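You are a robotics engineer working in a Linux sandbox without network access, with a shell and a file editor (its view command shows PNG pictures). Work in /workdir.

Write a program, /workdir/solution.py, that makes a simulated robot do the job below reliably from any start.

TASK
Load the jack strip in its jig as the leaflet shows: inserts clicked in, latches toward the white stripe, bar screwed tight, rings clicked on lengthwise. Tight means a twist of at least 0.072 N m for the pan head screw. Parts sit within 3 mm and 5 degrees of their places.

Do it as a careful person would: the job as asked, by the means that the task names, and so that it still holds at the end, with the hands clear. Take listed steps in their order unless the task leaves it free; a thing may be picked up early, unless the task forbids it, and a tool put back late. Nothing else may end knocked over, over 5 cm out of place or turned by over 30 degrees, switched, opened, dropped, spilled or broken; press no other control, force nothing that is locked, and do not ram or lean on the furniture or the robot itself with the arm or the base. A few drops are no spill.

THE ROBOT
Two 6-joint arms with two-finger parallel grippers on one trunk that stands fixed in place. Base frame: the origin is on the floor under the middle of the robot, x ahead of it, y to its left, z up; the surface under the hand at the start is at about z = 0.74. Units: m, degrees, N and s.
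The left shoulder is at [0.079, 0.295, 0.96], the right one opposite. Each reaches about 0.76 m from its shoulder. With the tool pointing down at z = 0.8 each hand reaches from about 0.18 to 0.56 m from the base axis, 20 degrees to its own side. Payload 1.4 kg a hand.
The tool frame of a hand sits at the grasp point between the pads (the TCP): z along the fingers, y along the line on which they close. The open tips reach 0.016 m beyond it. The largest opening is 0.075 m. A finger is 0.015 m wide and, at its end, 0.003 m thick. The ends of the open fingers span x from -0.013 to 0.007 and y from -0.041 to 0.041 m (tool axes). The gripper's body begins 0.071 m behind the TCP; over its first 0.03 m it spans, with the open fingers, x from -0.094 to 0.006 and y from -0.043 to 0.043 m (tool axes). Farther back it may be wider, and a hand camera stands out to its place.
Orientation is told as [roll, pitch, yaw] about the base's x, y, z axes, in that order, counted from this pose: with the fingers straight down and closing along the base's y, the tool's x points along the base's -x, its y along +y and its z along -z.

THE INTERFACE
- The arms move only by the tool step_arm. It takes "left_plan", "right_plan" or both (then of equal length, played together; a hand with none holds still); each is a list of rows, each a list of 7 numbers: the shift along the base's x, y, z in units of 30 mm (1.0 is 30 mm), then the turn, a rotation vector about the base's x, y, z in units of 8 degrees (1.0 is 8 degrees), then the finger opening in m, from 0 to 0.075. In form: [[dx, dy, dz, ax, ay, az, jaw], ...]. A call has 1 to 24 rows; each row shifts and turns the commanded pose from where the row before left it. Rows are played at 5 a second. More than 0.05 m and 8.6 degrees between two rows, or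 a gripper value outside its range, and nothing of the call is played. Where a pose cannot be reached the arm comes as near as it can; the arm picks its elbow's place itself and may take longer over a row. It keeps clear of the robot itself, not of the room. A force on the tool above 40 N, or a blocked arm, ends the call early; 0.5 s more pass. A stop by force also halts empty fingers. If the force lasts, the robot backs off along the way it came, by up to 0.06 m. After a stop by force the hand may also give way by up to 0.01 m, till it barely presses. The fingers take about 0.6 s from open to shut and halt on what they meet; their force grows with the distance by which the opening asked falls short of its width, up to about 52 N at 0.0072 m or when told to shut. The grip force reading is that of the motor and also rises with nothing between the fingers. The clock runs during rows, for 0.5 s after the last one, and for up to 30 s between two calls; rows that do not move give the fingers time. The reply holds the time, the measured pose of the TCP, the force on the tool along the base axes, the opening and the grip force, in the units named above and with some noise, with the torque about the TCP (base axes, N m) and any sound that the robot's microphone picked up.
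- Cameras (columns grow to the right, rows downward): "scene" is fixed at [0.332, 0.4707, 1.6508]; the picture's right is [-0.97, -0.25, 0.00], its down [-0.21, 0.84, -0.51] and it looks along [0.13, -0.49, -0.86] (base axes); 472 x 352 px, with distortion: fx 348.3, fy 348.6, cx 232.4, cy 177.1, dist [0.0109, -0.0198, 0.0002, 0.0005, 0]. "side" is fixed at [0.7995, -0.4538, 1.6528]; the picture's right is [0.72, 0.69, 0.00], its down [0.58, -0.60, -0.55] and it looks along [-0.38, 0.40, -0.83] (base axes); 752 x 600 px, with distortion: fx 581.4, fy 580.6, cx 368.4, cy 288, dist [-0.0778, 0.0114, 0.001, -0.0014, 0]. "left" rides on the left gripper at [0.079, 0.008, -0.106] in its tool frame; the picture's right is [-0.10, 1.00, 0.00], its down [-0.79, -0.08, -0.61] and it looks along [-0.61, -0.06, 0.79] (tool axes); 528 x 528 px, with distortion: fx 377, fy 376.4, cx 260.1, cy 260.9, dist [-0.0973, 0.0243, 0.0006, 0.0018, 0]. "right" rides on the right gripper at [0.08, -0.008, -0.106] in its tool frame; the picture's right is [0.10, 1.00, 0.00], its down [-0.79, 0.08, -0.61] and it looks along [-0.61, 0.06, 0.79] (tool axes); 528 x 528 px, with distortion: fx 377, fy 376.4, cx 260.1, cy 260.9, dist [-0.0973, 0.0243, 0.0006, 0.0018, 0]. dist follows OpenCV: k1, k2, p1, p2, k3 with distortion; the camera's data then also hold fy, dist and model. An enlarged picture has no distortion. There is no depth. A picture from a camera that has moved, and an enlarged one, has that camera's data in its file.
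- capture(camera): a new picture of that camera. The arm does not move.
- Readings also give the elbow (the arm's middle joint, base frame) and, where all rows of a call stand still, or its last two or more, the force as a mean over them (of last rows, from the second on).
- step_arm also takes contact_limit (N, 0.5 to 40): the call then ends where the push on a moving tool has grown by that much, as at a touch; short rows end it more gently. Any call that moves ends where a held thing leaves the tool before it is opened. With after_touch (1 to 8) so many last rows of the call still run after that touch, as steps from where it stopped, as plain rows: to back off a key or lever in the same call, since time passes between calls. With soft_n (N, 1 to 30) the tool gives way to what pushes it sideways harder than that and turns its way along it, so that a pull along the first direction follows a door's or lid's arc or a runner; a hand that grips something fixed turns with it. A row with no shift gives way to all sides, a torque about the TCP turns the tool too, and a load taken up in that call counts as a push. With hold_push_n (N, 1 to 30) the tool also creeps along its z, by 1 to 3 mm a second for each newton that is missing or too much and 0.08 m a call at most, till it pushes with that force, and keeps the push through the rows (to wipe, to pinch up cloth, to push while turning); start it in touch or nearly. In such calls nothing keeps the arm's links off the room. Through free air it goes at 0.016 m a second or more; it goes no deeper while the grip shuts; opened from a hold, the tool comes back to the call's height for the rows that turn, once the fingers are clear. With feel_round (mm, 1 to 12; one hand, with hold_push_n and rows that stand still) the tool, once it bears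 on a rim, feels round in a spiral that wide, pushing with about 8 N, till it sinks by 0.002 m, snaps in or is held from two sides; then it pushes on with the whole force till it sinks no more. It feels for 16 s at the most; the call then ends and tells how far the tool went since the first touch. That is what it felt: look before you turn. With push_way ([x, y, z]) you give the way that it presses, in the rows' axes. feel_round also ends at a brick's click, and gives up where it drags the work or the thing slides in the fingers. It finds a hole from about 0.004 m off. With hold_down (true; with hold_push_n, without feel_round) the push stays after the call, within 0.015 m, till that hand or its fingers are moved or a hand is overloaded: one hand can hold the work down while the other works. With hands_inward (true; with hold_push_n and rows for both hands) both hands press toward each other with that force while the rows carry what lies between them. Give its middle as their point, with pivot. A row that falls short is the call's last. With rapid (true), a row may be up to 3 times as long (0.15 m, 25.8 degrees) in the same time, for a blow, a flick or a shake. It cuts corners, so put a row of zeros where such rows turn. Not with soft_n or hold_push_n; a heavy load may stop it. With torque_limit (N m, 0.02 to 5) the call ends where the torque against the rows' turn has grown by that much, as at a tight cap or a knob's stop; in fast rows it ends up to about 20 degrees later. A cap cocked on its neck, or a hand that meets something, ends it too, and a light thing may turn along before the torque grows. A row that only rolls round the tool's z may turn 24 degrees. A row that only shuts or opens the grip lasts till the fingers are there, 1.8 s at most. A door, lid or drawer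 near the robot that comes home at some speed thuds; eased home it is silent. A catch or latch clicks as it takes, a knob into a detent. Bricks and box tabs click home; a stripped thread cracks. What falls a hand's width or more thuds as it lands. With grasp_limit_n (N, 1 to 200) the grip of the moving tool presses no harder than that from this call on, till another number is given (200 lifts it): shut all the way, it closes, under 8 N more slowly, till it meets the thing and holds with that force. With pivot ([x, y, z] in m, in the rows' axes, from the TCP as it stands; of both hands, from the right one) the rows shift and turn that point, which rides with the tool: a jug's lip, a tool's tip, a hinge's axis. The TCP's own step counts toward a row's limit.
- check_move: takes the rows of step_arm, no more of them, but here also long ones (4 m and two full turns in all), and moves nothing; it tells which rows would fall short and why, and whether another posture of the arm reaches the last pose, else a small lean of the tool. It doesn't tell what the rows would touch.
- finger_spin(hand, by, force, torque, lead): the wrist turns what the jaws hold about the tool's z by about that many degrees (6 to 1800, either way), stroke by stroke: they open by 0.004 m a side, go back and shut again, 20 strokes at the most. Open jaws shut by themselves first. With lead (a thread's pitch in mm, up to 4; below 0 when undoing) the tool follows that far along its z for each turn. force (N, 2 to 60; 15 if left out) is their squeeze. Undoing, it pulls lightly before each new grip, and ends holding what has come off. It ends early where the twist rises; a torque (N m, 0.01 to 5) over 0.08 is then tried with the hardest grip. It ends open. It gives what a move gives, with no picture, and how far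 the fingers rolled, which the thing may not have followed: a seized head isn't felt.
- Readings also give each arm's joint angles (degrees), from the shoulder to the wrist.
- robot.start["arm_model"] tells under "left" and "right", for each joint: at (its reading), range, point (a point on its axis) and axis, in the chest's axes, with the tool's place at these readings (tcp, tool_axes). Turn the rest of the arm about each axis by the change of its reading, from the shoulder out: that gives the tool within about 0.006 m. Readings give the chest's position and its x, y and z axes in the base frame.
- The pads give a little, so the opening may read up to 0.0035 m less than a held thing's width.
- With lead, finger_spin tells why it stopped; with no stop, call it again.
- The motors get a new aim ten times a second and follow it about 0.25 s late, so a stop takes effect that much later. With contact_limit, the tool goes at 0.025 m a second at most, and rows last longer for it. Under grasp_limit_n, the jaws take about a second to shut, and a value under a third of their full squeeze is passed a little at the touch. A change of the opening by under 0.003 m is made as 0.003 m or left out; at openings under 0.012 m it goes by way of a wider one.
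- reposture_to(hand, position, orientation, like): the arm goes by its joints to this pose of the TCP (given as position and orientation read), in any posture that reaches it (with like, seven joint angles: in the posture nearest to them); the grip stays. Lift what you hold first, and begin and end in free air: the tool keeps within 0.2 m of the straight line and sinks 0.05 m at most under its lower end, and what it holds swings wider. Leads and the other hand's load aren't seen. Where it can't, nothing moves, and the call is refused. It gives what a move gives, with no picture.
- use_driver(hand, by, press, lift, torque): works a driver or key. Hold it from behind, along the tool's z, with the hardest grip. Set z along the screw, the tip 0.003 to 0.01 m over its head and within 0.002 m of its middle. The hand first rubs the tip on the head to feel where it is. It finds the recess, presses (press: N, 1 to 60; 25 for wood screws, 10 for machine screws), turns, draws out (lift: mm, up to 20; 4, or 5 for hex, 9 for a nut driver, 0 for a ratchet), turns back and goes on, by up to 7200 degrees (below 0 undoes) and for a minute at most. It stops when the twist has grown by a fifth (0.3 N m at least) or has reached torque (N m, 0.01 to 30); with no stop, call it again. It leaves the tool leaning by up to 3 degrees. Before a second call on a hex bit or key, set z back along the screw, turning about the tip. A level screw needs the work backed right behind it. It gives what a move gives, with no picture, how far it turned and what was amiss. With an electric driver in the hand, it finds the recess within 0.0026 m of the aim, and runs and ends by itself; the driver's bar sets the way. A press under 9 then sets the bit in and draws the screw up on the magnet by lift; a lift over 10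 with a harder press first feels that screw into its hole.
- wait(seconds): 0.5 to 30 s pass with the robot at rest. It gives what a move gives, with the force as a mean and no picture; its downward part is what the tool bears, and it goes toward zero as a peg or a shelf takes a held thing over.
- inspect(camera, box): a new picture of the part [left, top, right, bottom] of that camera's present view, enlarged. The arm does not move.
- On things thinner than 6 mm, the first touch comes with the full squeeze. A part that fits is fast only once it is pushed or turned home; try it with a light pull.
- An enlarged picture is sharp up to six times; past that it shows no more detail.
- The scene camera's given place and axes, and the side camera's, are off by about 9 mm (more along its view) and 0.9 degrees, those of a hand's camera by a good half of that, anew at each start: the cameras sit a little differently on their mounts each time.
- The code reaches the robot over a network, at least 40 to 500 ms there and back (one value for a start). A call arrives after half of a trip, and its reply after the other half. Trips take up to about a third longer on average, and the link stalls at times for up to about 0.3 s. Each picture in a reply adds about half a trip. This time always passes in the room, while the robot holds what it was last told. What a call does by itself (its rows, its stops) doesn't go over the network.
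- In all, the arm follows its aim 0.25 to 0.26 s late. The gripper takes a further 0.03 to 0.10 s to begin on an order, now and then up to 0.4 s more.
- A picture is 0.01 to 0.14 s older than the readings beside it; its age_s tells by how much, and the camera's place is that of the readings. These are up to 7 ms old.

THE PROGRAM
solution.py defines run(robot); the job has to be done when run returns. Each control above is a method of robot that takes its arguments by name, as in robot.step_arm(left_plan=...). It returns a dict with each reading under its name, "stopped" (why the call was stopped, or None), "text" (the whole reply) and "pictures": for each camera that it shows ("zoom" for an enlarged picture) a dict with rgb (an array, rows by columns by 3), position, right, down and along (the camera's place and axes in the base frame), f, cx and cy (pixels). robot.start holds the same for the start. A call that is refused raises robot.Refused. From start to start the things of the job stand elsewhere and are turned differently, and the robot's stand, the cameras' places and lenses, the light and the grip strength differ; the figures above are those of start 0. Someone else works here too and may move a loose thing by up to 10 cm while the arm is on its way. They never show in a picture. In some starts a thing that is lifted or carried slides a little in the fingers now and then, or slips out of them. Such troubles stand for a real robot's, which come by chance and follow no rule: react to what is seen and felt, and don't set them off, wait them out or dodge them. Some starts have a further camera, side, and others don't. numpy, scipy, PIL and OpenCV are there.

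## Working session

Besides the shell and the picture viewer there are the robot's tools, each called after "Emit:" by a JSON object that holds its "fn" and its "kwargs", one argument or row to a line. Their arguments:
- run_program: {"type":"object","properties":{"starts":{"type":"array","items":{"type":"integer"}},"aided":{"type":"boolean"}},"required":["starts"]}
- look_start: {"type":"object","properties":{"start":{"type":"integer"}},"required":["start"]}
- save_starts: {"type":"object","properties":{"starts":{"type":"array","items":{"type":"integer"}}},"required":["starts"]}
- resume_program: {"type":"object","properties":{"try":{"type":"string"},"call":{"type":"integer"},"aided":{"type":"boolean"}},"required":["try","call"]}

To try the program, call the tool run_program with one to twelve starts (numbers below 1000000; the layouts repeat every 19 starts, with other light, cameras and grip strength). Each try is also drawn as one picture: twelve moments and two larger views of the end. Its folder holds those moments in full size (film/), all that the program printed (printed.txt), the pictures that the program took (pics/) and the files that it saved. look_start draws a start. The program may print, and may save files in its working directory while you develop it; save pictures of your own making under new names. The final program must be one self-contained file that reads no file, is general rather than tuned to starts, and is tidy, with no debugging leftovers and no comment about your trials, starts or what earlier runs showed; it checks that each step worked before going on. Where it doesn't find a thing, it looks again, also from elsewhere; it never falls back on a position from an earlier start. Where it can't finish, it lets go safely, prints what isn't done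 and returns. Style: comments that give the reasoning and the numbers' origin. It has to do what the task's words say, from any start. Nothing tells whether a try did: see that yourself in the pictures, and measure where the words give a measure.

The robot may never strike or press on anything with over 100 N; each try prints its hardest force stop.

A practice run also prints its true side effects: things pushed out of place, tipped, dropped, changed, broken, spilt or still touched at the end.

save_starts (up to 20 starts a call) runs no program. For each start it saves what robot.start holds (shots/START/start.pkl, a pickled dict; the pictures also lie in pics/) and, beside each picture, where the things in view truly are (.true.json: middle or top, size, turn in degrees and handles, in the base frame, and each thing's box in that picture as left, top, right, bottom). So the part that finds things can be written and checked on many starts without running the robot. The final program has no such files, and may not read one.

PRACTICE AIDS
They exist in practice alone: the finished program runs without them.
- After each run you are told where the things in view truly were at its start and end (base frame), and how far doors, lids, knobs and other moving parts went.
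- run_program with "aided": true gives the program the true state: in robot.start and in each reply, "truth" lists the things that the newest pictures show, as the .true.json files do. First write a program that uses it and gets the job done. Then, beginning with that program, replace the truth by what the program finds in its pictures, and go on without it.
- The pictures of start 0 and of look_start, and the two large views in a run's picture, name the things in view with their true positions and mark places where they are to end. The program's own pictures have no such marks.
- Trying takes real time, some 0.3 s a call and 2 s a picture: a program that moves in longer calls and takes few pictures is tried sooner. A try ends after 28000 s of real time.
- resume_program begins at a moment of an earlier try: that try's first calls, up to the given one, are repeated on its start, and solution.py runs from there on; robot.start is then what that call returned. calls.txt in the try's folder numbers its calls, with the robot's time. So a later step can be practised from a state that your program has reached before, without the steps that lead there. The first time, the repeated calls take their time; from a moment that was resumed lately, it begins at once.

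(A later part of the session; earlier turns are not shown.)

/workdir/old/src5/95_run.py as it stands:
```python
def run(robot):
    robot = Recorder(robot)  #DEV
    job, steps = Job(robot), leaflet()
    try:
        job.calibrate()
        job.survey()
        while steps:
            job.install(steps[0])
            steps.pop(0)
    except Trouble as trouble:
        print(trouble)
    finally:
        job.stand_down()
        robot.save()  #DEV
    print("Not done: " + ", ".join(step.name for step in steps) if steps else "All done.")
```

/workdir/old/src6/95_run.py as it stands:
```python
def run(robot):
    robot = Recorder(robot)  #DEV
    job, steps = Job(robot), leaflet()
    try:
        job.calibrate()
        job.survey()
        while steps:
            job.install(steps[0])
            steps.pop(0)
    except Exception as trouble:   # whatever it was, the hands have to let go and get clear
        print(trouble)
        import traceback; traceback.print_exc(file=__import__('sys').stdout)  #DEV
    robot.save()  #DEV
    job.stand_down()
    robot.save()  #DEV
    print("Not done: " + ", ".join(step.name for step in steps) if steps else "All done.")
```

Emit:
{"fn": "run_program", "kwargs": {
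  "starts": [58,56,50],
  "aided": true
}}

```text
start 58: the program ran to its end; ended at 2865 s after 1360 calls; force stops 0; side effects: none; picture: runs/027_start58/film.png
truly, at the start (base frame, m): cable support bar middle [0.518, 0.201, 0.746], turned 3.0 degrees; blue data jack middle [0.475, 0.277, 0.755], turned -111.0 degrees; yellow phone jack middle [0.374, -0.161, 0.755], turned -98.0 degrees; white coax coupler middle [0.403, 0.245, 0.757], turned -115.0 degrees; blue data jack middle [0.411, -0.19, 0.755], turned 4.0 degrees; green fiber coupler middle [0.415, -0.238, 0.756], turned -100.0 degrees; red alarm jack middle [0.516, 0.27, 0.755], turned 59.0 degrees; blue data jack middle [0.517, 0.343, 0.755], turned -114.0 degrees; white coax coupler middle [0.419, -0.14, 0.757], turned -69.0 degrees; yellow phone jack middle [0.511, -0.232, 0.755], turned 4.0 degrees; green fiber coupler middle [0.627, -0.174, 0.756], turned -97.0 degrees; pan head screw middle [0.6, 0.36, 0.757], turned -90.0 degrees; orange cable ring middle [0.6, -0.245, 0.762], turned 0.0 degrees; orange cable ring middle [0.6, -0.295, 0.762], turned 0.0 degrees; cross screwdriver middle [0.527, -0.436, 0.755], turned 23.0 degrees
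truly, at the end (base frame, m): cable support bar middle [0.506, 0.0, 0.809], turned -90.0 degrees; blue data jack middle [0.505, 0.03, 0.776], turned -90.0 degrees; yellow phone jack middle [0.374, -0.161, 0.755], turned -98.0 degrees; white coax coupler middle [0.403, 0.245, 0.757], turned -115.0 degrees; blue data jack middle [0.411, -0.19, 0.755], turned 4.0 degrees; green fiber coupler middle [0.415, -0.238, 0.756], turned -100.0 degrees; red alarm jack middle [0.516, 0.27, 0.755], turned 59.0 degrees; blue data jack middle [0.506, 0.088, 0.776], turned -92.0 degrees; white coax coupler middle [0.419, -0.14, 0.757], turned -69.0 degrees; yellow phone jack middle [0.511, -0.232, 0.755], turned 4.0 degrees; green fiber coupler middle [0.627, -0.174, 0.756], turned -97.0 degrees; pan head screw middle [0.506, 0.112, 0.804], turned -113.0 degrees; orange cable ring middle [0.6, -0.245, 0.762], turned 0.0 degrees; pan head screw middle [0.505, -0.112, 0.804], turned -117.0 degrees; orange cable ring middle [0.6, -0.295, 0.762], turned 0.0 degrees; cross screwdriver middle [0.527, -0.436, 0.755], turned 23.0 degrees
seated: False
1 True
2 True
the blue insert in port 4: it is no longer where it was seen
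3 True

start 56: the program ran to its end; ended at 2648 s after 1373 calls; force stops 0; side effects: none; picture: runs/027_start56/film.png
truly, at the start (base frame, m): cable support bar middle [0.489, 0.23, 0.746], turned -6.0 degrees; blue data jack middle [0.429, 0.294, 0.755], turned -100.0 degrees; yellow phone jack middle [0.534, -0.227, 0.755], turned -104.0 degrees; white coax coupler middle [0.541, 0.352, 0.757], turned -83.0 degrees; blue data jack middle [0.354, -0.261, 0.755], turned 11.0 degrees; green fiber coupler middle [0.398, -0.317, 0.756], turned -112.0 degrees; red alarm jack middle [0.482, 0.279, 0.755], turned 94.0 degrees; blue data jack middle [0.548, 0.28, 0.755], turned -111.0 degrees; white coax coupler middle [0.583, -0.132, 0.757], turned -105.0 degrees; yellow phone jack middle [0.49, -0.316, 0.755], turned -12.0 degrees; green fiber coupler middle [0.549, -0.302, 0.756], turned -91.0 degrees; pan head screw middle [0.6, 0.36, 0.757], turned -90.0 degrees; orange cable ring middle [0.6, -0.245, 0.762], turned 0.0 degrees; pan head screw middle [0.6, 0.31, 0.757], turned -90.0 degrees; orange cable ring middle [0.6, -0.295, 0.762], turned 0.0 degrees; cross screwdriver middle [0.603, -0.429, 0.755], turned -3.0 degrees
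truly, at the end (base frame, m): cable support bar middle [0.505, 0.0, 0.81], turned -90.0 degrees; blue data jack middle [0.505, 0.088, 0.776], turned -89.0 degrees; yellow phone jack middle [0.534, -0.227, 0.755], turned -104.0 degrees; white coax coupler middle [0.541, 0.352, 0.757], turned -83.0 degrees; blue data jack middle [0.354, -0.261, 0.755], turned 11.0 degrees; green fiber coupler middle [0.398, -0.317, 0.756], turned -112.0 degrees; red alarm jack middle [0.482, 0.279, 0.755], turned 94.0 degrees; blue data jack middle [0.505, 0.029, 0.776], turned -90.0 degrees; white coax coupler middle [0.583, -0.132, 0.757], turned -105.0 degrees; yellow phone jack middle [0.49, -0.316, 0.755], turned -12.0 degrees; green fiber coupler middle [0.549, -0.302, 0.756], turned -91.0 degrees; pan head screw middle [0.505, 0.112, 0.804], turned 87.0 degrees; orange cable ring middle [0.6, -0.245, 0.762], turned 0.0 degrees; pan head screw middle [0.505, -0.112, 0.804], turned -112.0 degrees; orange cable ring middle [0.6, -0.295, 0.762], turned 0.0 degrees; cross screwdriver middle [0.603, -0.429, 0.755], turned -3.0 degrees
seated: False
1 True
2 True
3 True

start 50: the program ran to its end; ended at 2661 s after 1319 calls; force stops 0; side effects: none; picture: runs/027_start50/film.png
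truly, at the start (base frame, m): cable support bar middle [0.544, 0.203, 0.746], turned 1.0 degrees; blue data jack middle [0.484, 0.265, 0.755], turned -71.0 degrees; yellow phone jack middle [0.401, -0.169, 0.755], turned -45.0 degrees; white coax coupler middle [0.538, 0.377, 0.757], turned -73.0 degrees; blue data jack middle [0.521, -0.244, 0.755], turned 24.0 degrees; green fiber coupler middle [0.428, -0.336, 0.756], turned -68.0 degrees; red alarm jack middle [0.426, 0.272, 0.755], turned 70.0 degrees; blue data jack middle [0.427, 0.335, 0.755], turned -153.0 degrees; white coax coupler middle [0.436, -0.265, 0.757], turned -98.0 degrees; yellow phone jack middle [0.557, -0.31, 0.755], turned -21.0 degrees; green fiber coupler middle [0.423, -0.222, 0.756], turned -93.0 degrees; pan head screw middle [0.6, 0.36, 0.757], turned -90.0 degrees; orange cable ring middle [0.6, -0.245, 0.762], turned 0.0 degrees; orange cable ring middle [0.6, -0.295, 0.762], turned 0.0 degrees; cross screwdriver middle [0.436, -0.444, 0.755], turned 2.0 degrees
truly, at the end (base frame, m): cable support bar middle [0.505, 0.0, 0.81], turned -90.0 degrees; blue data jack middle [0.505, 0.029, 0.776], turned -90.0 degrees; yellow phone jack middle [0.401, -0.169, 0.755], turned -45.0 degrees; white coax coupler middle [0.538, 0.377, 0.757], turned -73.0 degrees; blue data jack middle [0.521, -0.244, 0.755], turned 24.0 degrees; green fiber coupler middle [0.428, -0.336, 0.756], turned -68.0 degrees; red alarm jack middle [0.426, 0.272, 0.755], turned 70.0 degrees; blue data jack middle [0.505, 0.088, 0.776], turned -91.0 degrees; white coax coupler middle [0.436, -0.265, 0.757], turned -98.0 degrees; yellow phone jack middle [0.557, -0.31, 0.755], turned -21.0 degrees; green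 fiber coupler middle [0.423, -0.222, 0.756], turned -93.0 degrees; pan head screw middle [0.505, 0.112, 0.805], turned 150.0 degrees; orange cable ring middle [0.6, -0.245, 0.762], turned 0.0 degrees; pan head screw middle [0.505, -0.112, 0.804], turned -113.0 degrees; orange cable ring middle [0.6, -0.295, 0.762], turned 0.0 degrees; cross screwdriver middle [0.436, -0.444, 0.755], turned 2.0 degrees
seated: False
1 True
2 True
3 True
```

```bash
cd /workdir && ls && ls dev && wc src/*
```

```text
build.py
dev
e.py
ed.py
mont.py
old
pics
runs
shots
solution.py
src
start0
tr.py
ba1.pkl
ba1.py
ba2.pkl
ba2.py
cal1.pkl
cal1.py
cal2.py
cal3.py
cal4.py
cal5.py
col.py
d.py
digits.py
dm.py
e1.py
e10.py
e11.py
e12.py
e13.py
e2.py
e20.py
e21.py
e3.py
e4.py
e5.py
e6.py
e7.py
e8.py
e9.py
ev.py
ground.png
hd.py
j1.py
j2.py
k1.py
k2.py
k3.py
k4.py
k5.py
kin.py
l.sh
la.py
lib0.py
mfin.py
mfin2.py
mins.py
mrest.py
mstrip.py
nm.py
ov.py
p1.py
pe.sh
reach.py
s1.py
s2.py
s3.py
s4.py
s5.py
sh.py
st.py
sv.py
t1.py
t10.py
t11.py
t12.py
t2.py
t3.py
t4.py
t5.py
t6.py
t7.py
t8.py
t9.py
tex.py
tex0.npy
texts.py
ti.py
ti1.txt
ti2.txt
vis.py
w.py
    10     24    202 src/00_head.py
    34    296   2596 src/05_dev.py
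    74    228   2010 src/10_geometry.py
   132    821   6563 src/20_shapes.py
   179   1468  10027 src/30_parts.py
   181   1196  10025 src/40_vision.py
    48    359   2840 src/45_colours.py
   259   1478  13554 src/50_arm.py
    86    460   4043 src/60_ground.py
   336   2333  18974 src/70_bench.py
   109    870   6378 src/80_plans.py
   347   2346  19387 src/85_hands.py
   373   2498  19369 src/90_job.py
    19     76    697 src/95_run.py
  2187  14453 116665 total
```

```bash
cd /workdir && cat dev/l.sh && ls -d */ | head -30 && ls -d tries/027* runs/027* 2>/dev/null
```

```text
#!/bin/bash
# l.sh run from to [grep]
awk -v a=$2 -v b=$3 '{c=substr($2,2)+0} c>=a&&c<=b' /workdir/runs/$1/log.txt | grep -E "${4:-.}" | sed -E "s/'stopped in.*//; s/np.float64//g; s/ +/ /g; s/^ ?[0-9.]+ //" | cut -c1-${W:-220}
dev/
old/
pics/
runs/
shots/
src/
start0/
runs/027_start50
runs/027_start56
runs/027_start58
```

```bash
cd /workdir; cat src/90_job.py src/95_run.py
```

```text
# ---------------------------------------------------------------------------
# The job
# ---------------------------------------------------------------------------

RIM = (POCKET_FLOOR + 4) * MM           # the top of the pockets that take the bar's ends
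HEAD = 9 * MM                           # the width of a screw's head
AJAR = HEAD + 2 * SNUG                  # the opening between two grips on it
SEATED = (POCKET_FLOOR + BAR_TAB) * MM  # the underside of a screw's head once it bears on the bar


class Step:
    """One part to be put in: its kind, its frame when it is home, and how deep it goes into its hole."""

    def __init__(self, name, kind, seat, depth):
        self.name, self.kind, self.seat, self.depth = name, kind, seat, depth * MM


def leaflet():
    steps = [Step(f"the {colour} insert in port {port + 1}", colour, shift(0, PORTS[port] * MM, -NOSE * MM), NOSE)
             for colour in INSERT_ORDER for port in range(10) if LOADING[port] == colour]
    steps.append(Step("the bar", "bar", shift(z=POCKET_FLOOR * MM), 4))
    ends = (("left", 1), ("right", -1))
    steps += [Step(f"the {end} screw", "screw", shift(0, s * POST * MM, THREAD * MM), SEATED / MM - THREAD)
              for end, s in ends]
    peg = (POCKET_FLOOR + BAR_HEIGHT - RING_PEG) * MM
    return steps + [Step(f"the {end} ring", "ring", shift(0, s * RING_HOLE * MM, peg) @ spin(Z, 90), RING_PEG)
                    for end, s in ends]


class Job(Hands):
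    def install(self, step):
        """Does a step, and tries again where it goes wrong."""
        put_in = {"bar": self.lay_bar, "screw": self.start_screw}.get(step.kind, self.click_in)
        misses = 0
        for attempt in range(10):
            log('STEP', step.name, attempt)  #DEV
            try:
                if attempt:
                    self.recover()
                misses = misses + 1 if self.held else 0
                thing = self.held or self.choose(step.kind)
                if not thing:
                    break
                if step.kind != "screw" or thing.base is not self.strip:   # a started screw is never pulled at
                    target = self.fetch(thing, step.seat, regrip=misses % 4 == 3)
                    put_in(self.busy, thing, target, step.depth)
                if step.kind == "screw":
                    self.tighten(thing, shift(*step.seat[:2, 3]))
                thing.done = True
                return
            except self.mishaps as trouble:
                print(f"{step.name}: {trouble}")
                log('TROUBLE', trouble)  #DEV
        raise Trouble(f"gave up on {step.name}")

    def recover(self):
        """Gets the hand clear and sees to the strip. If the hand is empty, something may have moved or fallen."""
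        if self.busy:
            with contextlib.suppress(*self.mishaps):
                self.busy.grip(None, rest=2)
                self.check_grip(self.busy)
            if self.held:
                self.back_off(self.busy, self.busy.tool)
            else:
                self.let_go(self.busy, SNUG)
        if not self.reseat_strip() and self.held:
            return self.see_knocked(self.busy)
        lost, self.lost = self.lost, None
        if not lost or lost.base not in (None, self.strip) or not self.search(lost.kind, self.circle(lost.middle)):
            self.survey()

    def choose(self, kind):
        """Places are filled from the left, so the leftmost part of a kind has the shortest way."""
        for _ in range(3):
            loose = [thing for thing in self.things if thing.kind == kind and not thing.done]
            if loose:
                return max(loose, key=lambda thing: (thing.base is self.strip, thing.frame[1, 3]))
            if not self.search(kind, self.sweep()):
                self.survey()
        print(f"no {kind} part is to be seen")

    def free_spot(self, ground):
        """The roomiest spot between the robot and the jig, where both hands reach."""
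        spots = [(x, y, TABLE_IN_BASE) for x in (0.34, 0.3, 0.38) for y in (0, 0.04, -0.04, 0.08, -0.08)]
        return shift(*ground.roomiest(carry(self.arms[0].stand, spots))[0, :2])

    def stops(self, thing, ground):
        """Frames in which a thing can be set down on its way."""
        if thing.kind in ("ring", "screw") and lean(thing.frame) < 45:   # upright, they would only fall over
            return []
        rests = resting(thing.kind)[:None if lean(thing.frame) > 45 else 1]   # a hand turns it 90 degrees at a time
        yaws = (0,) if thing.kind == "bar" else range(0, 360, 30)
        spot = self.free_spot(ground)
        return [spot @ spin(Z, yaw) @ rest for yaw in yaws for rest in rests]

    def put_aside(self):
        """Frees the hand of what it holds."""
        if self.held:
            rests = [rest @ alike for rest in resting(self.held.kind) for alike in GRIPS[self.held.kind].alike]
            tools = [rest @ inverse(self.hold) for rest in rests]
            tool = min(tools, key=lambda tool: tool[2, 2])
            if lean(tool) < 135:   # the hand can't lay it flat, so it is stood on its end
                tool = facing(0, 0)
            frame = self.free_spot(self.ground()) @ spin(Z, -yaw_of(tool)) @ pose(tool[:3, :3]) @ self.hold
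            self.set_down(self.busy, shift(z=TABLE - carry(frame, self.held.shape.points)[:, 2].min()) @ frame)

    def stand_down(self):
        """Puts down what is in the hand, and takes both hands clear."""
        with contextlib.suppress(*self.mishaps):
            self.put_aside()
        for arm in self.arms * 2:   # twice, in case a move is cut short
            try:
                self.park(arm)
            except self.mishaps:    # the fingers may be caught on something
                self.let_go(self.busy, ROOMY)

    def fetch(self, thing, seat, regrip):
        """Gets a thing into a hand in a grip that can seat it. Returns the frame that it is to have there."""
        ground = self.ground(thing)
        route = Route(self.arms, ground, thing.kind, seat, self.stops(thing, ground))
        for _ in range(5):
            if not self.held:
                self.pick(thing, route)
            target, seated = route.leaving(self.busy, self.hold, self.width, 100 * regrip)
            if seated:
                return target
            self.set_down(self.busy, target)
            if regrip:   # it may not have gone in because it was the wrong way round
                thing.sure, regrip = 0.0, False
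        raise Trouble("no grip will seat it")

    def release(self, arm, thing, target, spare):
        self.let_go(arm, spare)
        thing.frame, thing.base = target, self.strip

    def confirm(self, arm, thing):
        """Measures a thing that was let go on the strip, if need be from other sides too."""
        if not any(self.spot(viewer, thing) for viewer in itertools.chain([arm], self.circle(thing.middle))):
            self.lose(thing, "it is not where it was let go")

    # --- inserts and rings

    def click_in(self, arm, thing, target, depth):
        def entered(miss):   # past the chamfer by more than pictures err
            return miss[2] < depth - 2.7 * MM

        self.offer(arm, target, depth)
        if not self.lower(arm, target, depth, entered):
            arm.rise(7 * MM, pace=2)
            arm.feel_in(28)
            if not arm.clicked and not entered(self.miss(arm, target)):
                raise Trouble("it missed its hole")
        self.push(arm, 6)
        self.release(arm, thing, target, SNUG)   # no trial pull: the strip would only come out of its jig
        if not arm.clicked:
            self.press_home(arm, thing)
        if not arm.clicked:
            self.confirm(arm, thing)
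            log('RELEASED', thing.kind, gap(thing.frame, target) * U)  #DEV
            if gap(thing.frame, target)[2] > 0.4 * MM:   # short of its catch, a part stands about 1 mm high
                raise Trouble("it did not click")

    @staticmethod
    def push(arm, steps, steady=False):
        """Pushes down till something clicks. Each step adds about 5 N; a catch takes up to 25 N.
        The arm bends aside under this load; steady steers against that."""
        relaxed, start = arm.aim, arm.tool
        for _ in range(steps):
            step = shift(*steady * gap(start, arm.tool)[:2], -5 * MM)
            if arm.clicked or not arm.move(step @ arm.aim, pace=2, rest=1):
                break
        # A hand that eased off all the way would lift the strip by the part that has just latched.
        arm.move(shift(z=min(gap(arm.tool, relaxed)[2] - MM, 0)) @ relaxed, pace=8)

    def press_home(self, arm, thing):
        """Presses on a thing's top with shut fingers. In their grip it may have jammed, or they sat on its neighbour."""
        log('PRESS')  #DEV
        top, rotation = carry(thing.frame, thing.shape.points[:, 2].max() * Z), arm.tool[:3, :3]
        # The more the hand leans, the nearer to the pads' lower edge they touch; from 15 degrees on, at that edge.
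        touch = pose(rotation, top) @ shift(np.clip(27 * rotation[2, 0], -7, 7) * MM, 0, -PAD * MM)
        arm.correct(shift(z=10 * MM) @ touch, pace=5)
        arm.grip(0, rest=3)
        self.tie(arm, thing)
        arm.settle(shift(z=6 * MM) @ touch, 1.2)
        arm.rise(-6 * MM, pace=2)
        self.push(arm, 7, steady=True)   # a catch does not take a part that leans by 5 degrees
        self.back_off(arm, touch)

    # --- the bar

    def lay_bar(self, arm, bar, target, depth):
        def down(miss):   # an end that lies on its pocket's rim or chamfer is 2.5 to 4 mm high
            return miss[2] + abs(miss[3]) * POST * MM < 1.5 * MM

        self.offer(arm, target, depth)
        if not self.lower(arm, target, depth, down):
            raise Trouble("it missed its pockets")
        arm.rise(-3 * MM, pace=2)
        self.release(arm, bar, target, ROOMY)
        fit = self.side_view(bar)
        if fit.score > FAINT:
            bar.frame = fit.frame
        else:
            self.vantage(arm, bar.middle, 0.26, 0)
            self.confirm(arm, bar)
        log('RELEASED', 'bar', gap(bar.frame, target) * U)  #DEV
        if not down(gap(bar.frame, target)):
            raise Trouble("an end is not down in its pocket")
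        bar.frame = target

    # --- the screws

    def start_screw(self, arm, screw, target, depth):
        def entered(miss):   # the fingers may meet the pocket's rim first; a tip inside the countersink drops in
            return miss[2] < depth - 2.7 * MM or (miss[2] < depth and np.linalg.norm(miss[:2]) < 1.5 * MM)

        self.offer(arm, target, depth)
        if not self.lower(arm, target, depth, entered):
            raise Trouble("it missed its hole")
        arm.rise(-2 * MM, pace=2)
        self.release(arm, screw, target, ROOMY)
        self.confirm(arm, screw)
        log('RELEASED', 'screw', gap(screw.frame, target) * U)  #DEV

    def stroke_yaws(self, post):
        """The arm and the yaws, clockwise, of the longest stroke that an upright hand can make over a post.
        The camera faces the strip's middle, so that the fingers' sloping backs stay clear of the bar."""
        yaws, strokes = np.sort(np.arange(25, 160, 5) * np.sign(post[1, 3]))[::-1], []
        for arm in self.arms:
            fine = [arm.reaches([over(post, yaw, RIM + rise) for rise in (0, 10 * MM)], 2) for yaw in yaws]
            strokes.append((arm, yaws[fine]))
        arm, yaws = max(strokes, key=lambda stroke: len(stroke[1]))
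        if len(yaws) < 4:
            raise Trouble("no hand can turn it")
        return arm, yaws

    @staticmethod
    def swing(arm, post, yaw, tips, dip=0, **options):
        """Turns the upright hand about a post. On its way it aims lower by dip."""
        yaws = np.degrees(eased(*np.radians([[yaw_of(arm.tool)], [yaw]]), 5))[:, 0]
        way = [over(post, between, tips - dip) for between in yaws] + [over(post, yaw, tips)]
        return arm.play(arm.postures(way)[0], pace=20, **options)

    def stroke(self, arm, post, yaws, tips, jaw, twist):
        """Turns the open hand back, pinches the head with the pads' ends at a height, turns it clockwise till
        it resists with a twist, and opens again. Returns "turned", "resisted", "empty" or "failed"."""
        if not self.swing(arm, post, yaws[0], tips + 2.5 * MM, jaw=AJAR):
            return "failed"
        start = over(post, yaws[0], tips)
        arm.settle(start, (2, 1.5, 0.6), 5)
        miss = gap(arm.tool, start)[:3]
        log('stroke', gap(arm.tool, start) * U, tips * 1e3)  #DEV
        if np.linalg.norm(miss) > 3.5 * MM:
            return "failed"
        smooth = arm.grip(jaw, rest=3)
        if arm.opening > HEAD - PAD_GIVE:   # it bears down a little, since a hand that wobbles up lifts the strip
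            smooth &= self.swing(arm, post, yaws[-1], tips + min(miss[2], 0), 2 * MM, torque_limit=twist)
        log('turned', gap(arm.tool, over(post, yaws[-1], tips)) * U)  #DEV
        gripped, resisted = arm.opening > HEAD - PAD_GIVE, "torque" in (arm.reply["stopped"] or "")
        smooth &= arm.grip(AJAR, rest=2)
        return "empty" if not gripped else "resisted" if resisted else "turned" if smooth else "failed"

    def measure_head(self, arm, screw, post, yaw):
        """Lifts the hand clear and measures how high the screw stands. Tells whether it was seen."""
        clear = over(post, yaw, RIM + 14 * MM)
        way = gap(clear, arm.tool)
        if self.busy is arm and np.linalg.norm(way[:2]) < 20 * MM and lean(arm.tool) > 174:
            arm.correct(shift(z=way[2]) @ arm.tool, pace=5)
            self.swing(arm, post, yaw, RIM + 14 * MM, jaw=AJAR)
        else:
            self.travel(arm, clear, jaw=AJAR)
        arm.reset_aim()
        seen = self.spot(arm, screw)
        screw.frame = shift(z=np.clip(screw.frame[2, 3], SEATED - SCREW_SHANK * MM, THREAD * MM)) @ post
        log('NECK', screw.frame[2, 3] * 1e3 + SCREW_SHANK)  #DEV
        return seen

    def tighten(self, screw, post):
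        """The leaflet shows no tool, and the fingers can twist a head with about 0.16 N m before they slip."""
        arm, yaws = self.stroke_yaws(post)
        turned, stops, result = 0, 0, None
        for _ in range(30):
            if not self.measure_head(arm, screw, post, crosswise(yaws)) and result == "empty" and turned < 720:
                self.lose(screw, "it fell out of its hole")
            neck = screw.frame[2, 3] + SCREW_SHANK * MM
            tips = max(neck - MM, RIM + 0.6 * MM)
            arm.correct(over(post, crosswise(yaws), tips + 3 * MM), pace=4)
            for _ in range(5):
                # The grip is gentle till the thread has caught. Tight is 0.072 N m; the third twist adds a margin.
                result = self.stroke(arm, post, yaws, tips, HEAD - 5 * MM if turned < 360 and not stops else 0,
                                     0.09 if stops < 2 else 0.12)
                log('RESULT', result)  #DEV
                if result != "turned":
                    break
                turned, stops = turned + yaws[0] - yaws[-1], 0
            # One stop may be a finger that caught on the rim; three running, with the head down, are the screw.
            stops += result == "resisted"
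            if stops >= 3 or result in ("empty", "failed"):
                self.back_off(arm, arm.tool)
                if self.reseat_strip():
                    stops = 0
            if stops >= 3 and neck < SEATED + 2.2 * MM:
                return
            if turned > 4000:   # 5.5 mm at a pitch of 0.8 mm take 2500 degrees
                break
        raise Trouble("it does not get tight")

    # --- the strip

    def see_strip(self):
        """The strip's frame in its jig: down in the nest, or on the nest's rim with one end, one side or both."""
        arm, home, up = self.busy or self.arms[0], np.eye(4), shift(z=NEST / 2 * MM)
        perches = [home, up @ up] + [up @ pose(turn(s * NEST / lever * axis))
                                     for axis, lever in ((X, 240), (Y, 44)) for s in (-1, 1)]
        mounted = [thing for thing in self.things if thing.base is self.strip]
        loaded, others = Shape(SHAPES["plate"].pieces + pieces_of(mounted, home)), self.others(self.strip, *mounted)
        self.travel(arm, side_on(arm, home[:3, 3]))
        picture = self.tie(arm, self.strip, -0.06)
        jig = best_fit(picture, SHAPES["jig"], [home], picture.span(home[:3, 3], 8 * MM), spread(4, 0.3),
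                       others + [(loaded, home)]).frame
        fit = max((Fit(picture, loaded, jig @ perch, spread((2, 2, 0.3), (0.1, 1, 1)), others + [(SHAPES["jig"], jig)],
                       (16, 8, 4)) for perch in perches), key=lambda fit: fit.score)
        noted('perch', picture, 'plate', fit.frame, fit.score, mounted + others, inside=str(gap(inverse(jig) @ fit.frame, home) * U))  #DEV
        return inverse(jig) @ fit.frame if fit.score > 0.3 else home

    def reseat_strip(self):
        """A hand that catches on the loose strip may lift it out of its nest. Tells whether it had to be put back."""
        for attempt in range(5):
            strip = self.see_strip()
            strays = [(post, gap(strip @ post, post)) for post in (shift(y=POST * MM), shift(y=-POST * MM))]
            raised = [(post, stray) for post, stray in strays if stray[2] > NEST / 3 * MM]
            if not raised:
                return attempt > 0
            self.put_aside()
            for post, stray in raised:
                log('RESEAT', post[1, 3], stray * U)  #DEV
                self.shove_in(post, abs(stray[1]))
        raise Trouble("the strip will not go back into its jig")

    def shove_in(self, post, overhang):
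        """Shoves a raised end of the strip inward and then to both sides: it drops in as it passes the nest.
        A grip would not do, as it would lever the other end out."""
        def visit(tips, *places):
            for across, outward in places:
                frame = shift(across * MM, outward * MM * np.sign(post[1, 3])) @ over(post, crosswise(yaws), tips)
                arm.settle(frame, (1, 1, 0.7), 3)

        arm, yaws = self.stroke_yaws(post)
        far = 32 + overhang / MM   # the fingers' fronts meet the post when the tool is 18 mm from its middle
        self.travel(arm, shift(y=far * MM * np.sign(post[1, 3])) @ over(post, crosswise(yaws), RIM + 15 * MM), jaw=0)
        visit(RIM - 6 * MM, (0, far), (0, 12), (0, 31))
        # The sides are shoved from just over the nest's rim, so as to miss the strip once it is down.
        arm.rise(-RIM - MM, pace=4)
        tips = arm.tool[2, 3] + (2.5 - PAD) * MM
        log('rim at', arm.tool[2, 3] * 1e3 - PAD)  #DEV
        astride = (52 + 16 * abs(arm.tool[1, 1])) / abs(arm.tool[0, 1]) * MM   # 4 mm off each side, also at a slant
        arm.rise(9 * MM, pace=4)
        for jaw, places in ((astride + 12 * MM, [(0, 4)]), (astride, [(8, 4), (-8, 4), (0, 4)])):
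            arm.grip(jaw, rest=3)
            visit(tips, *places)
        self.back_off(arm, arm.tool)


def crosswise(yaws):
    """The yaw at which the jaws close most nearly across the strip."""
    return yaws[abs(abs(yaws) - 90).argmin()]


def over(post, yaw, tips):
    """The frame of an upright hand whose pads end at a height over a post."""
    return shift(z=tips + PAD * MM) @ post @ facing(yaw, 0)


def run(robot):
    robot = Recorder(robot)  #DEV
    job = Job(robot)
    undone = [step.name for step in leaflet()] + ["the last check that the strip lies in its jig"]
    try:
        job.calibrate()
        job.survey()
        for step in leaflet():
            job.install(step)
            undone.pop(0)
        job.reseat_strip()
        undone.pop(0)
    except Exception as trouble:   # whatever it was, the hands have to let go and get clear
        print(trouble)
        import traceback; traceback.print_exc(file=__import__('sys').stdout)  #DEV
    robot.save()  #DEV
    job.stand_down()
    robot.save()  #DEV
    print("Not done: " + ", ".join(undone) if undone else "All done.")
```

```bash
cd /workdir/dev && cat e21.py; W=170 ./l.sh 027_start56 0 9999 'STEP|TROUBLE|RESULT|RESEAT' 
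```

```text
def run(robot):
    robot = Recorder(robot); job = Job(robot)
    S = leaflet()
    def step(name): return next(s for s in S if s.name.endswith(name))
    def spoil(s, dx, dy, dz, roll):
        log('STEP spoil', s, dx, dy, dz, roll)
        post = shift(0, s * POST * MM); arm, yaws = job.stroke_yaws(post)
        tool = over(post, crosswise(yaws), RIM - 10 * MM)
        job.travel(arm, shift(z=HOVER) @ tool, jaw=0.045); arm.settle(tool, 1.5); arm.grip(0, rest=3)
        arm.settle(shift(z=11 * MM) @ tool, 2)
        arm.settle(shift(dx * MM, dy * MM, 11 * MM) @ spin(Y, roll) @ tool, 1.5)
        arm.settle(shift(dx * MM, dy * MM, dz * MM) @ spin(Y, roll) @ tool, 1.5, 2)
        job.let_go(arm, ROOMY)
        log('STEP spoiled')
    def fix(n):
        try: print(n, job.reseat_strip())
        except Trouble as t: print(n, t); raise
    try:
        job.calibrate(); job.survey()
        print('seated:', job.reseat_strip())
        spoil(1, -4, 0, 7, 0); print(1, job.reseat_strip())
        job.install(step('port 1'))
        spoil(-1, 0, -4, 7, 0); print(2, job.reseat_strip())
        spoil(-1, -6, 0, 4, 10)
        job.fetch(job.choose('blue'), step('port 4').seat, False); job.recover()
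        job.install(step('port 4'))
        job.install(step('bar'))
        job.install(step('left screw'))
        spoil(1, -3, 3, 7, 0); print(3, job.reseat_strip())
        job.install(step('right screw'))
    except Exception as trouble:
        import traceback; traceback.print_exc(file=__import__('sys').stdout)
    robot.save(); job.stand_down(); robot.save()
c82 STEP spoil 1 -4 0 7 0
c100 STEP spoiled
c103 RESEAT 0.11 [-1.23 2.92 6.84 1.71 1.12 0.55]
c136 STEP the blue insert in port 1 0
c174 STEP spoil -1 0 -4 7 0
c191 STEP spoiled
c194 RESEAT -0.11 [ 1.53 -3.3 6.84 -1.7 -0.9 0.2 ]
c226 STEP spoil -1 -6 0 4 10
c243 STEP spoiled
c266 RESEAT -0.11 [-0.58 -5.6 7.24 -1.77 0.95 -0.24]
c340 STEP the blue insert in port 4 0
c374 STEP the bar 0
c409 STEP the left screw 0
c471 RESULT turned
c477 RESULT turned
c481 RESULT turned
c488 RESULT turned
c496 RESULT turned
c511 RESULT turned
c520 RESULT turned
c527 RESULT turned
c533 RESULT turned
c537 RESULT turned
c548 RESULT turned
c554 RESULT turned
c563 RESULT turned
c571 RESULT turned
c580 RESULT turned
c591 RESULT turned
c599 RESULT turned
c608 RESULT turned
c614 RESULT turned
c621 RESULT turned
c634 RESULT turned
c640 RESULT turned
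c647 RESULT turned
c654 RESULT turned
c661 RESULT turned
c673 RESULT turned
c679 RESULT turned
c686 RESULT resisted
c697 RESULT turned
c706 RESULT turned
c715 RESULT turned
c723 RESULT turned
c731 RESULT turned
c742 RESULT turned
c751 RESULT resisted
c764 RESULT resisted
c779 RESULT resisted
c785 STEP spoil 1 -3 3 7 0
c799 STEP spoiled
c802 RESEAT 0.11 [-1.33 3.59 6.91 1.72 1.04 0.51]
c835 RESEAT 0.11 [-0.44 0.87 7.11 1.73 0.04 0.3 ]
c868 RESEAT 0.11 [-0.43 0.69 7.09 1.73 0.05 0.29]
c900 RESEAT 0.11 [-0.2 0.24 7.04 1.74 0.02 0.23]
c933 STEP the right screw 0
c1015 RESULT turned
c1020 RESULT turned
c1028 RESULT turned
c1034 RESULT turned
c1039 RESULT turned
c1054 RESULT turned
c1059 RESULT turned
c1065 RESULT turned
c1073 RESULT turned
c1079 RESULT turned
c1092 RESULT turned
c1098 RESULT turned
c1103 RESULT turned
c1108 RESULT turned
c1113 RESULT turned
c1126 RESULT turned
c1134 RESULT turned
c1141 RESULT turned
c1149 RESULT turned
c1156 RESULT turned
c1168 RESULT turned
c1173 RESULT turned
c1178 RESULT turned
c1184 RESULT turned
c1193 RESULT turned
c1208 RESULT turned
c1215 RESULT turned
c1224 RESULT turned
c1233 RESULT turned
c1242 RESULT turned
c1256 RESULT turned
c1262 RESULT turned
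c1268 RESULT turned
c1275 RESULT turned
c1282 RESULT turned
c1297 RESULT turned
c1306 RESULT turned
c1315 RESULT turned
c1324 RESULT turned
c1333 RESULT resisted
c1346 RESULT resisted
c1361 RESULT resisted
```

```bash
cd /workdir/dev && W=200 ./l.sh 027_start56 655 830 'RESULT|STEP|TRUE.*pan|NECK' | head -50
```

```text
c660 TRUE pan head screw [0.505, 0.111, 0.805] -61.00 0
c661 RESULT turned
c666 NECK 40.48
c671 TRUE pan head screw [0.505, 0.111, 0.805] -62.00 0
c672 TRUE pan head screw [0.505, 0.111, 0.805] -126.00 0
c673 RESULT turned
c678 TRUE pan head screw [0.505, 0.111, 0.805] 170.00 0
c679 RESULT turned
c685 TRUE pan head screw [0.505, 0.111, 0.805] 129.00 0
c686 RESULT resisted
c691 NECK 40.00
c696 TRUE pan head screw [0.505, 0.111, 0.805] 64.00 0
c697 RESULT turned
c705 TRUE pan head screw [0.505, 0.111, 0.805] 0.00 0
c706 RESULT turned
c714 TRUE pan head screw [0.505, 0.112, 0.804] -65.00 0
c715 TRUE pan head screw [0.505, 0.111, 0.804] -65.00 0
c715 RESULT turned
c721 TRUE pan head screw [0.505, 0.111, 0.804] -64.00 0
c722 TRUE pan head screw [0.505, 0.111, 0.804] -128.00 0
c723 RESULT turned
c730 TRUE pan head screw [0.505, 0.111, 0.804] 169.00 0
c731 RESULT turned
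c736 NECK 39.41
c741 TRUE pan head screw [0.505, 0.111, 0.804] 114.00 0
c742 RESULT turned
c750 TRUE pan head screw [0.505, 0.111, 0.804] 103.00 0
c751 RESULT resisted
c756 NECK 39.11
c763 TRUE pan head screw [0.505, 0.111, 0.804] 93.00 0
c764 TRUE pan head screw [0.505, 0.112, 0.804] 93.00 0
c764 RESULT resisted
c769 NECK 39.52
c777 TRUE pan head screw [0.506, 0.111, 0.804] 93.00 0
c778 TRUE pan head screw [0.505, 0.112, 0.804] 86.00 0
c779 RESULT resisted
c785 STEP spoil 1 -3 3 7 0
c790 TRUE pan head screw [0.505, 0.112, 0.807] 86.00 1
c791 TRUE pan head screw [0.505, 0.111, 0.811] 86.00 2
c792 TRUE pan head screw [0.504, 0.113, 0.813] 86.00 2
c793 TRUE pan head screw [0.503, 0.114, 0.813] 86.00 2
c794 TRUE pan head screw [0.503, 0.115, 0.812] 87.00 2
c799 STEP spoiled
c808 TRUE pan head screw [0.503, 0.114, 0.812] 87.00 2
c809 TRUE pan head screw [0.503, 0.112, 0.812] 87.00 2
c821 TRUE pan head screw [0.506, 0.112, 0.811] 86.00 2
c825 TRUE pan head screw [0.505, 0.112, 0.811] 86.00 2
```

```bash
cd /workdir && cat src/05_dev.py; cat dev/st.py
```

```text
import pickle, time  #DEV
np.set_printoptions(suppress=True, linewidth=250, precision=2)  #DEV
U = np.array([1e3, 1e3, 1e3, 57.3, 57.3, 57.3])  #DEV
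DEV = dict(lines=[], pics=[], fits=[], calls=[], clock=0.0, echo=False, n=0)  #DEV
def log(*a):  #DEV
    line = '%6.1f c%d ' % (DEV['clock'], len(DEV['calls'])) + ' '.join('%.2f' % x if isinstance(x, float) else str(x) for x in a)  #DEV
    DEV['lines'].append(line)  #DEV
    if DEV['echo']: print(line)  #DEV
def trace(arm, rows, options):  #DEV
    r = arm.reply  #DEV
    extra = [l for l in r['text'].split('\n') if not l.startswith(('left_', 'right_', 'chest', 'clock', 'left joints', 'right joints'))]  #DEV
    log('  mv', arm.side[0], rows, (arm.tool[:3, 3] * 1e3).round(1), 'lag', (gap(arm.reading, arm.command) * U).round(1), 'F', arm.force, 'T', r[arm.side + '_ft_torque'], 'jaw', arm.opening * 1e3, r[arm.side + '_grasp_force'], options or '', r['stopped'] or '', extra or '')  #DEV
def numbered(arm, data, picture):  #DEV
    picture.number = len(DEV['pics'])  #DEV
    DEV['pics'].append(dict(call=len(DEV['calls']), side=arm.side, data={k: v for k, v in data.items() if k != 'rgb'}, camera=picture.camera, tool=arm.tool, opening=arm.opening))  #DEV
    return picture  #DEV
def noted(tag, picture, kind, frame, score, others=(), **more):  #DEV
    DEV['fits'].append(dict(tag=tag, pic=picture.number, kind=kind, frame=frame, score=score, others=[(t.kind, t.frame) for t in others], **more))  #DEV
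    log('  fit', tag, 'p%d' % picture.number, kind, (gap(frame, np.eye(4)) * U).round(1), float(score), *[v for k, v in more.items() if isinstance(v, (float, str))])  #DEV
class Recorder:  #DEV
    def __init__(s, robot): s.robot, s.start, s.Refused = robot, robot.start, robot.Refused  #DEV
    def __getattr__(s, name):  #DEV
        def call(**k):  #DEV
            r = getattr(s.robot, name)(**k)  #DEV
            DEV['clock'] = r.get('clock') or DEV['clock']  #DEV
            DEV['calls'].append((name, k, dict(r, pictures={c: {a: b for a, b in p.items() if a != 'rgb'} for c, p in r.get('pictures', {}).items()})))  #DEV
            for t in r.get('truth') or []:  #DEV
                now = (t.get('centre'), t.get('yaw'), t.get('tilt'))  #DEV
                if (t['name'], str(now)) not in DEV.setdefault('told', set()): DEV['told'].add((t['name'], str(now))); log('  TRUE', t['name'], *now)  #DEV
            return r  #DEV
        return call  #DEV
    def save(s):  #DEV
        open('log.txt', 'w').write('\n'.join(DEV['lines']) + '\n')  #DEV
        pickle.dump(dict(DEV, start=s.start), open('dev.pkl', 'wb'))  #DEV
import sys,glob,re,numpy as np
np.set_printoptions(suppress=True,precision=1,linewidth=200)
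def vec(l,k): return np.array(re.findall(r'\[([^\]]*)\]',l)[k].replace(',',' ').split(),float)
for d in sorted(glob.glob('/workdir/runs/'+sys.argv[1])):
    L=[l for l in open(d+'/log.txt') if 'TRUE' not in l];out={'l':[],'r':[]};res={}
    for i,l in enumerate(L):
        if 'RESULT' in l: res[l.split()[-1]]=res.get(l.split()[-1],0)+1
        if 'torque_limit' in l and 'stopped' not in l:
            a,b=vec(L[i-1],0),vec(l,0);tips=float(L[i-2].split()[-1])
            out[l.split()[3]].append([*(b-a),a[2]-tips-16,b[2]-tips-16,vec(l,2)[2],vec(L[i+2],0)[2]-b[2] if ' mv ' in L[i+2] else 0])
    for k,v in out.items():
        if v: v=np.array(v);print(d[-2:],k,len(v),'mean dxyz,z0,z1,Fz,drop',v.mean(0),'max|dx| %.1f max dz %.1f min dz %.1f'%(abs(v[:,0]).max(),v[:,2].max(),v[:,2].min()),res if k=='r' else '')
```

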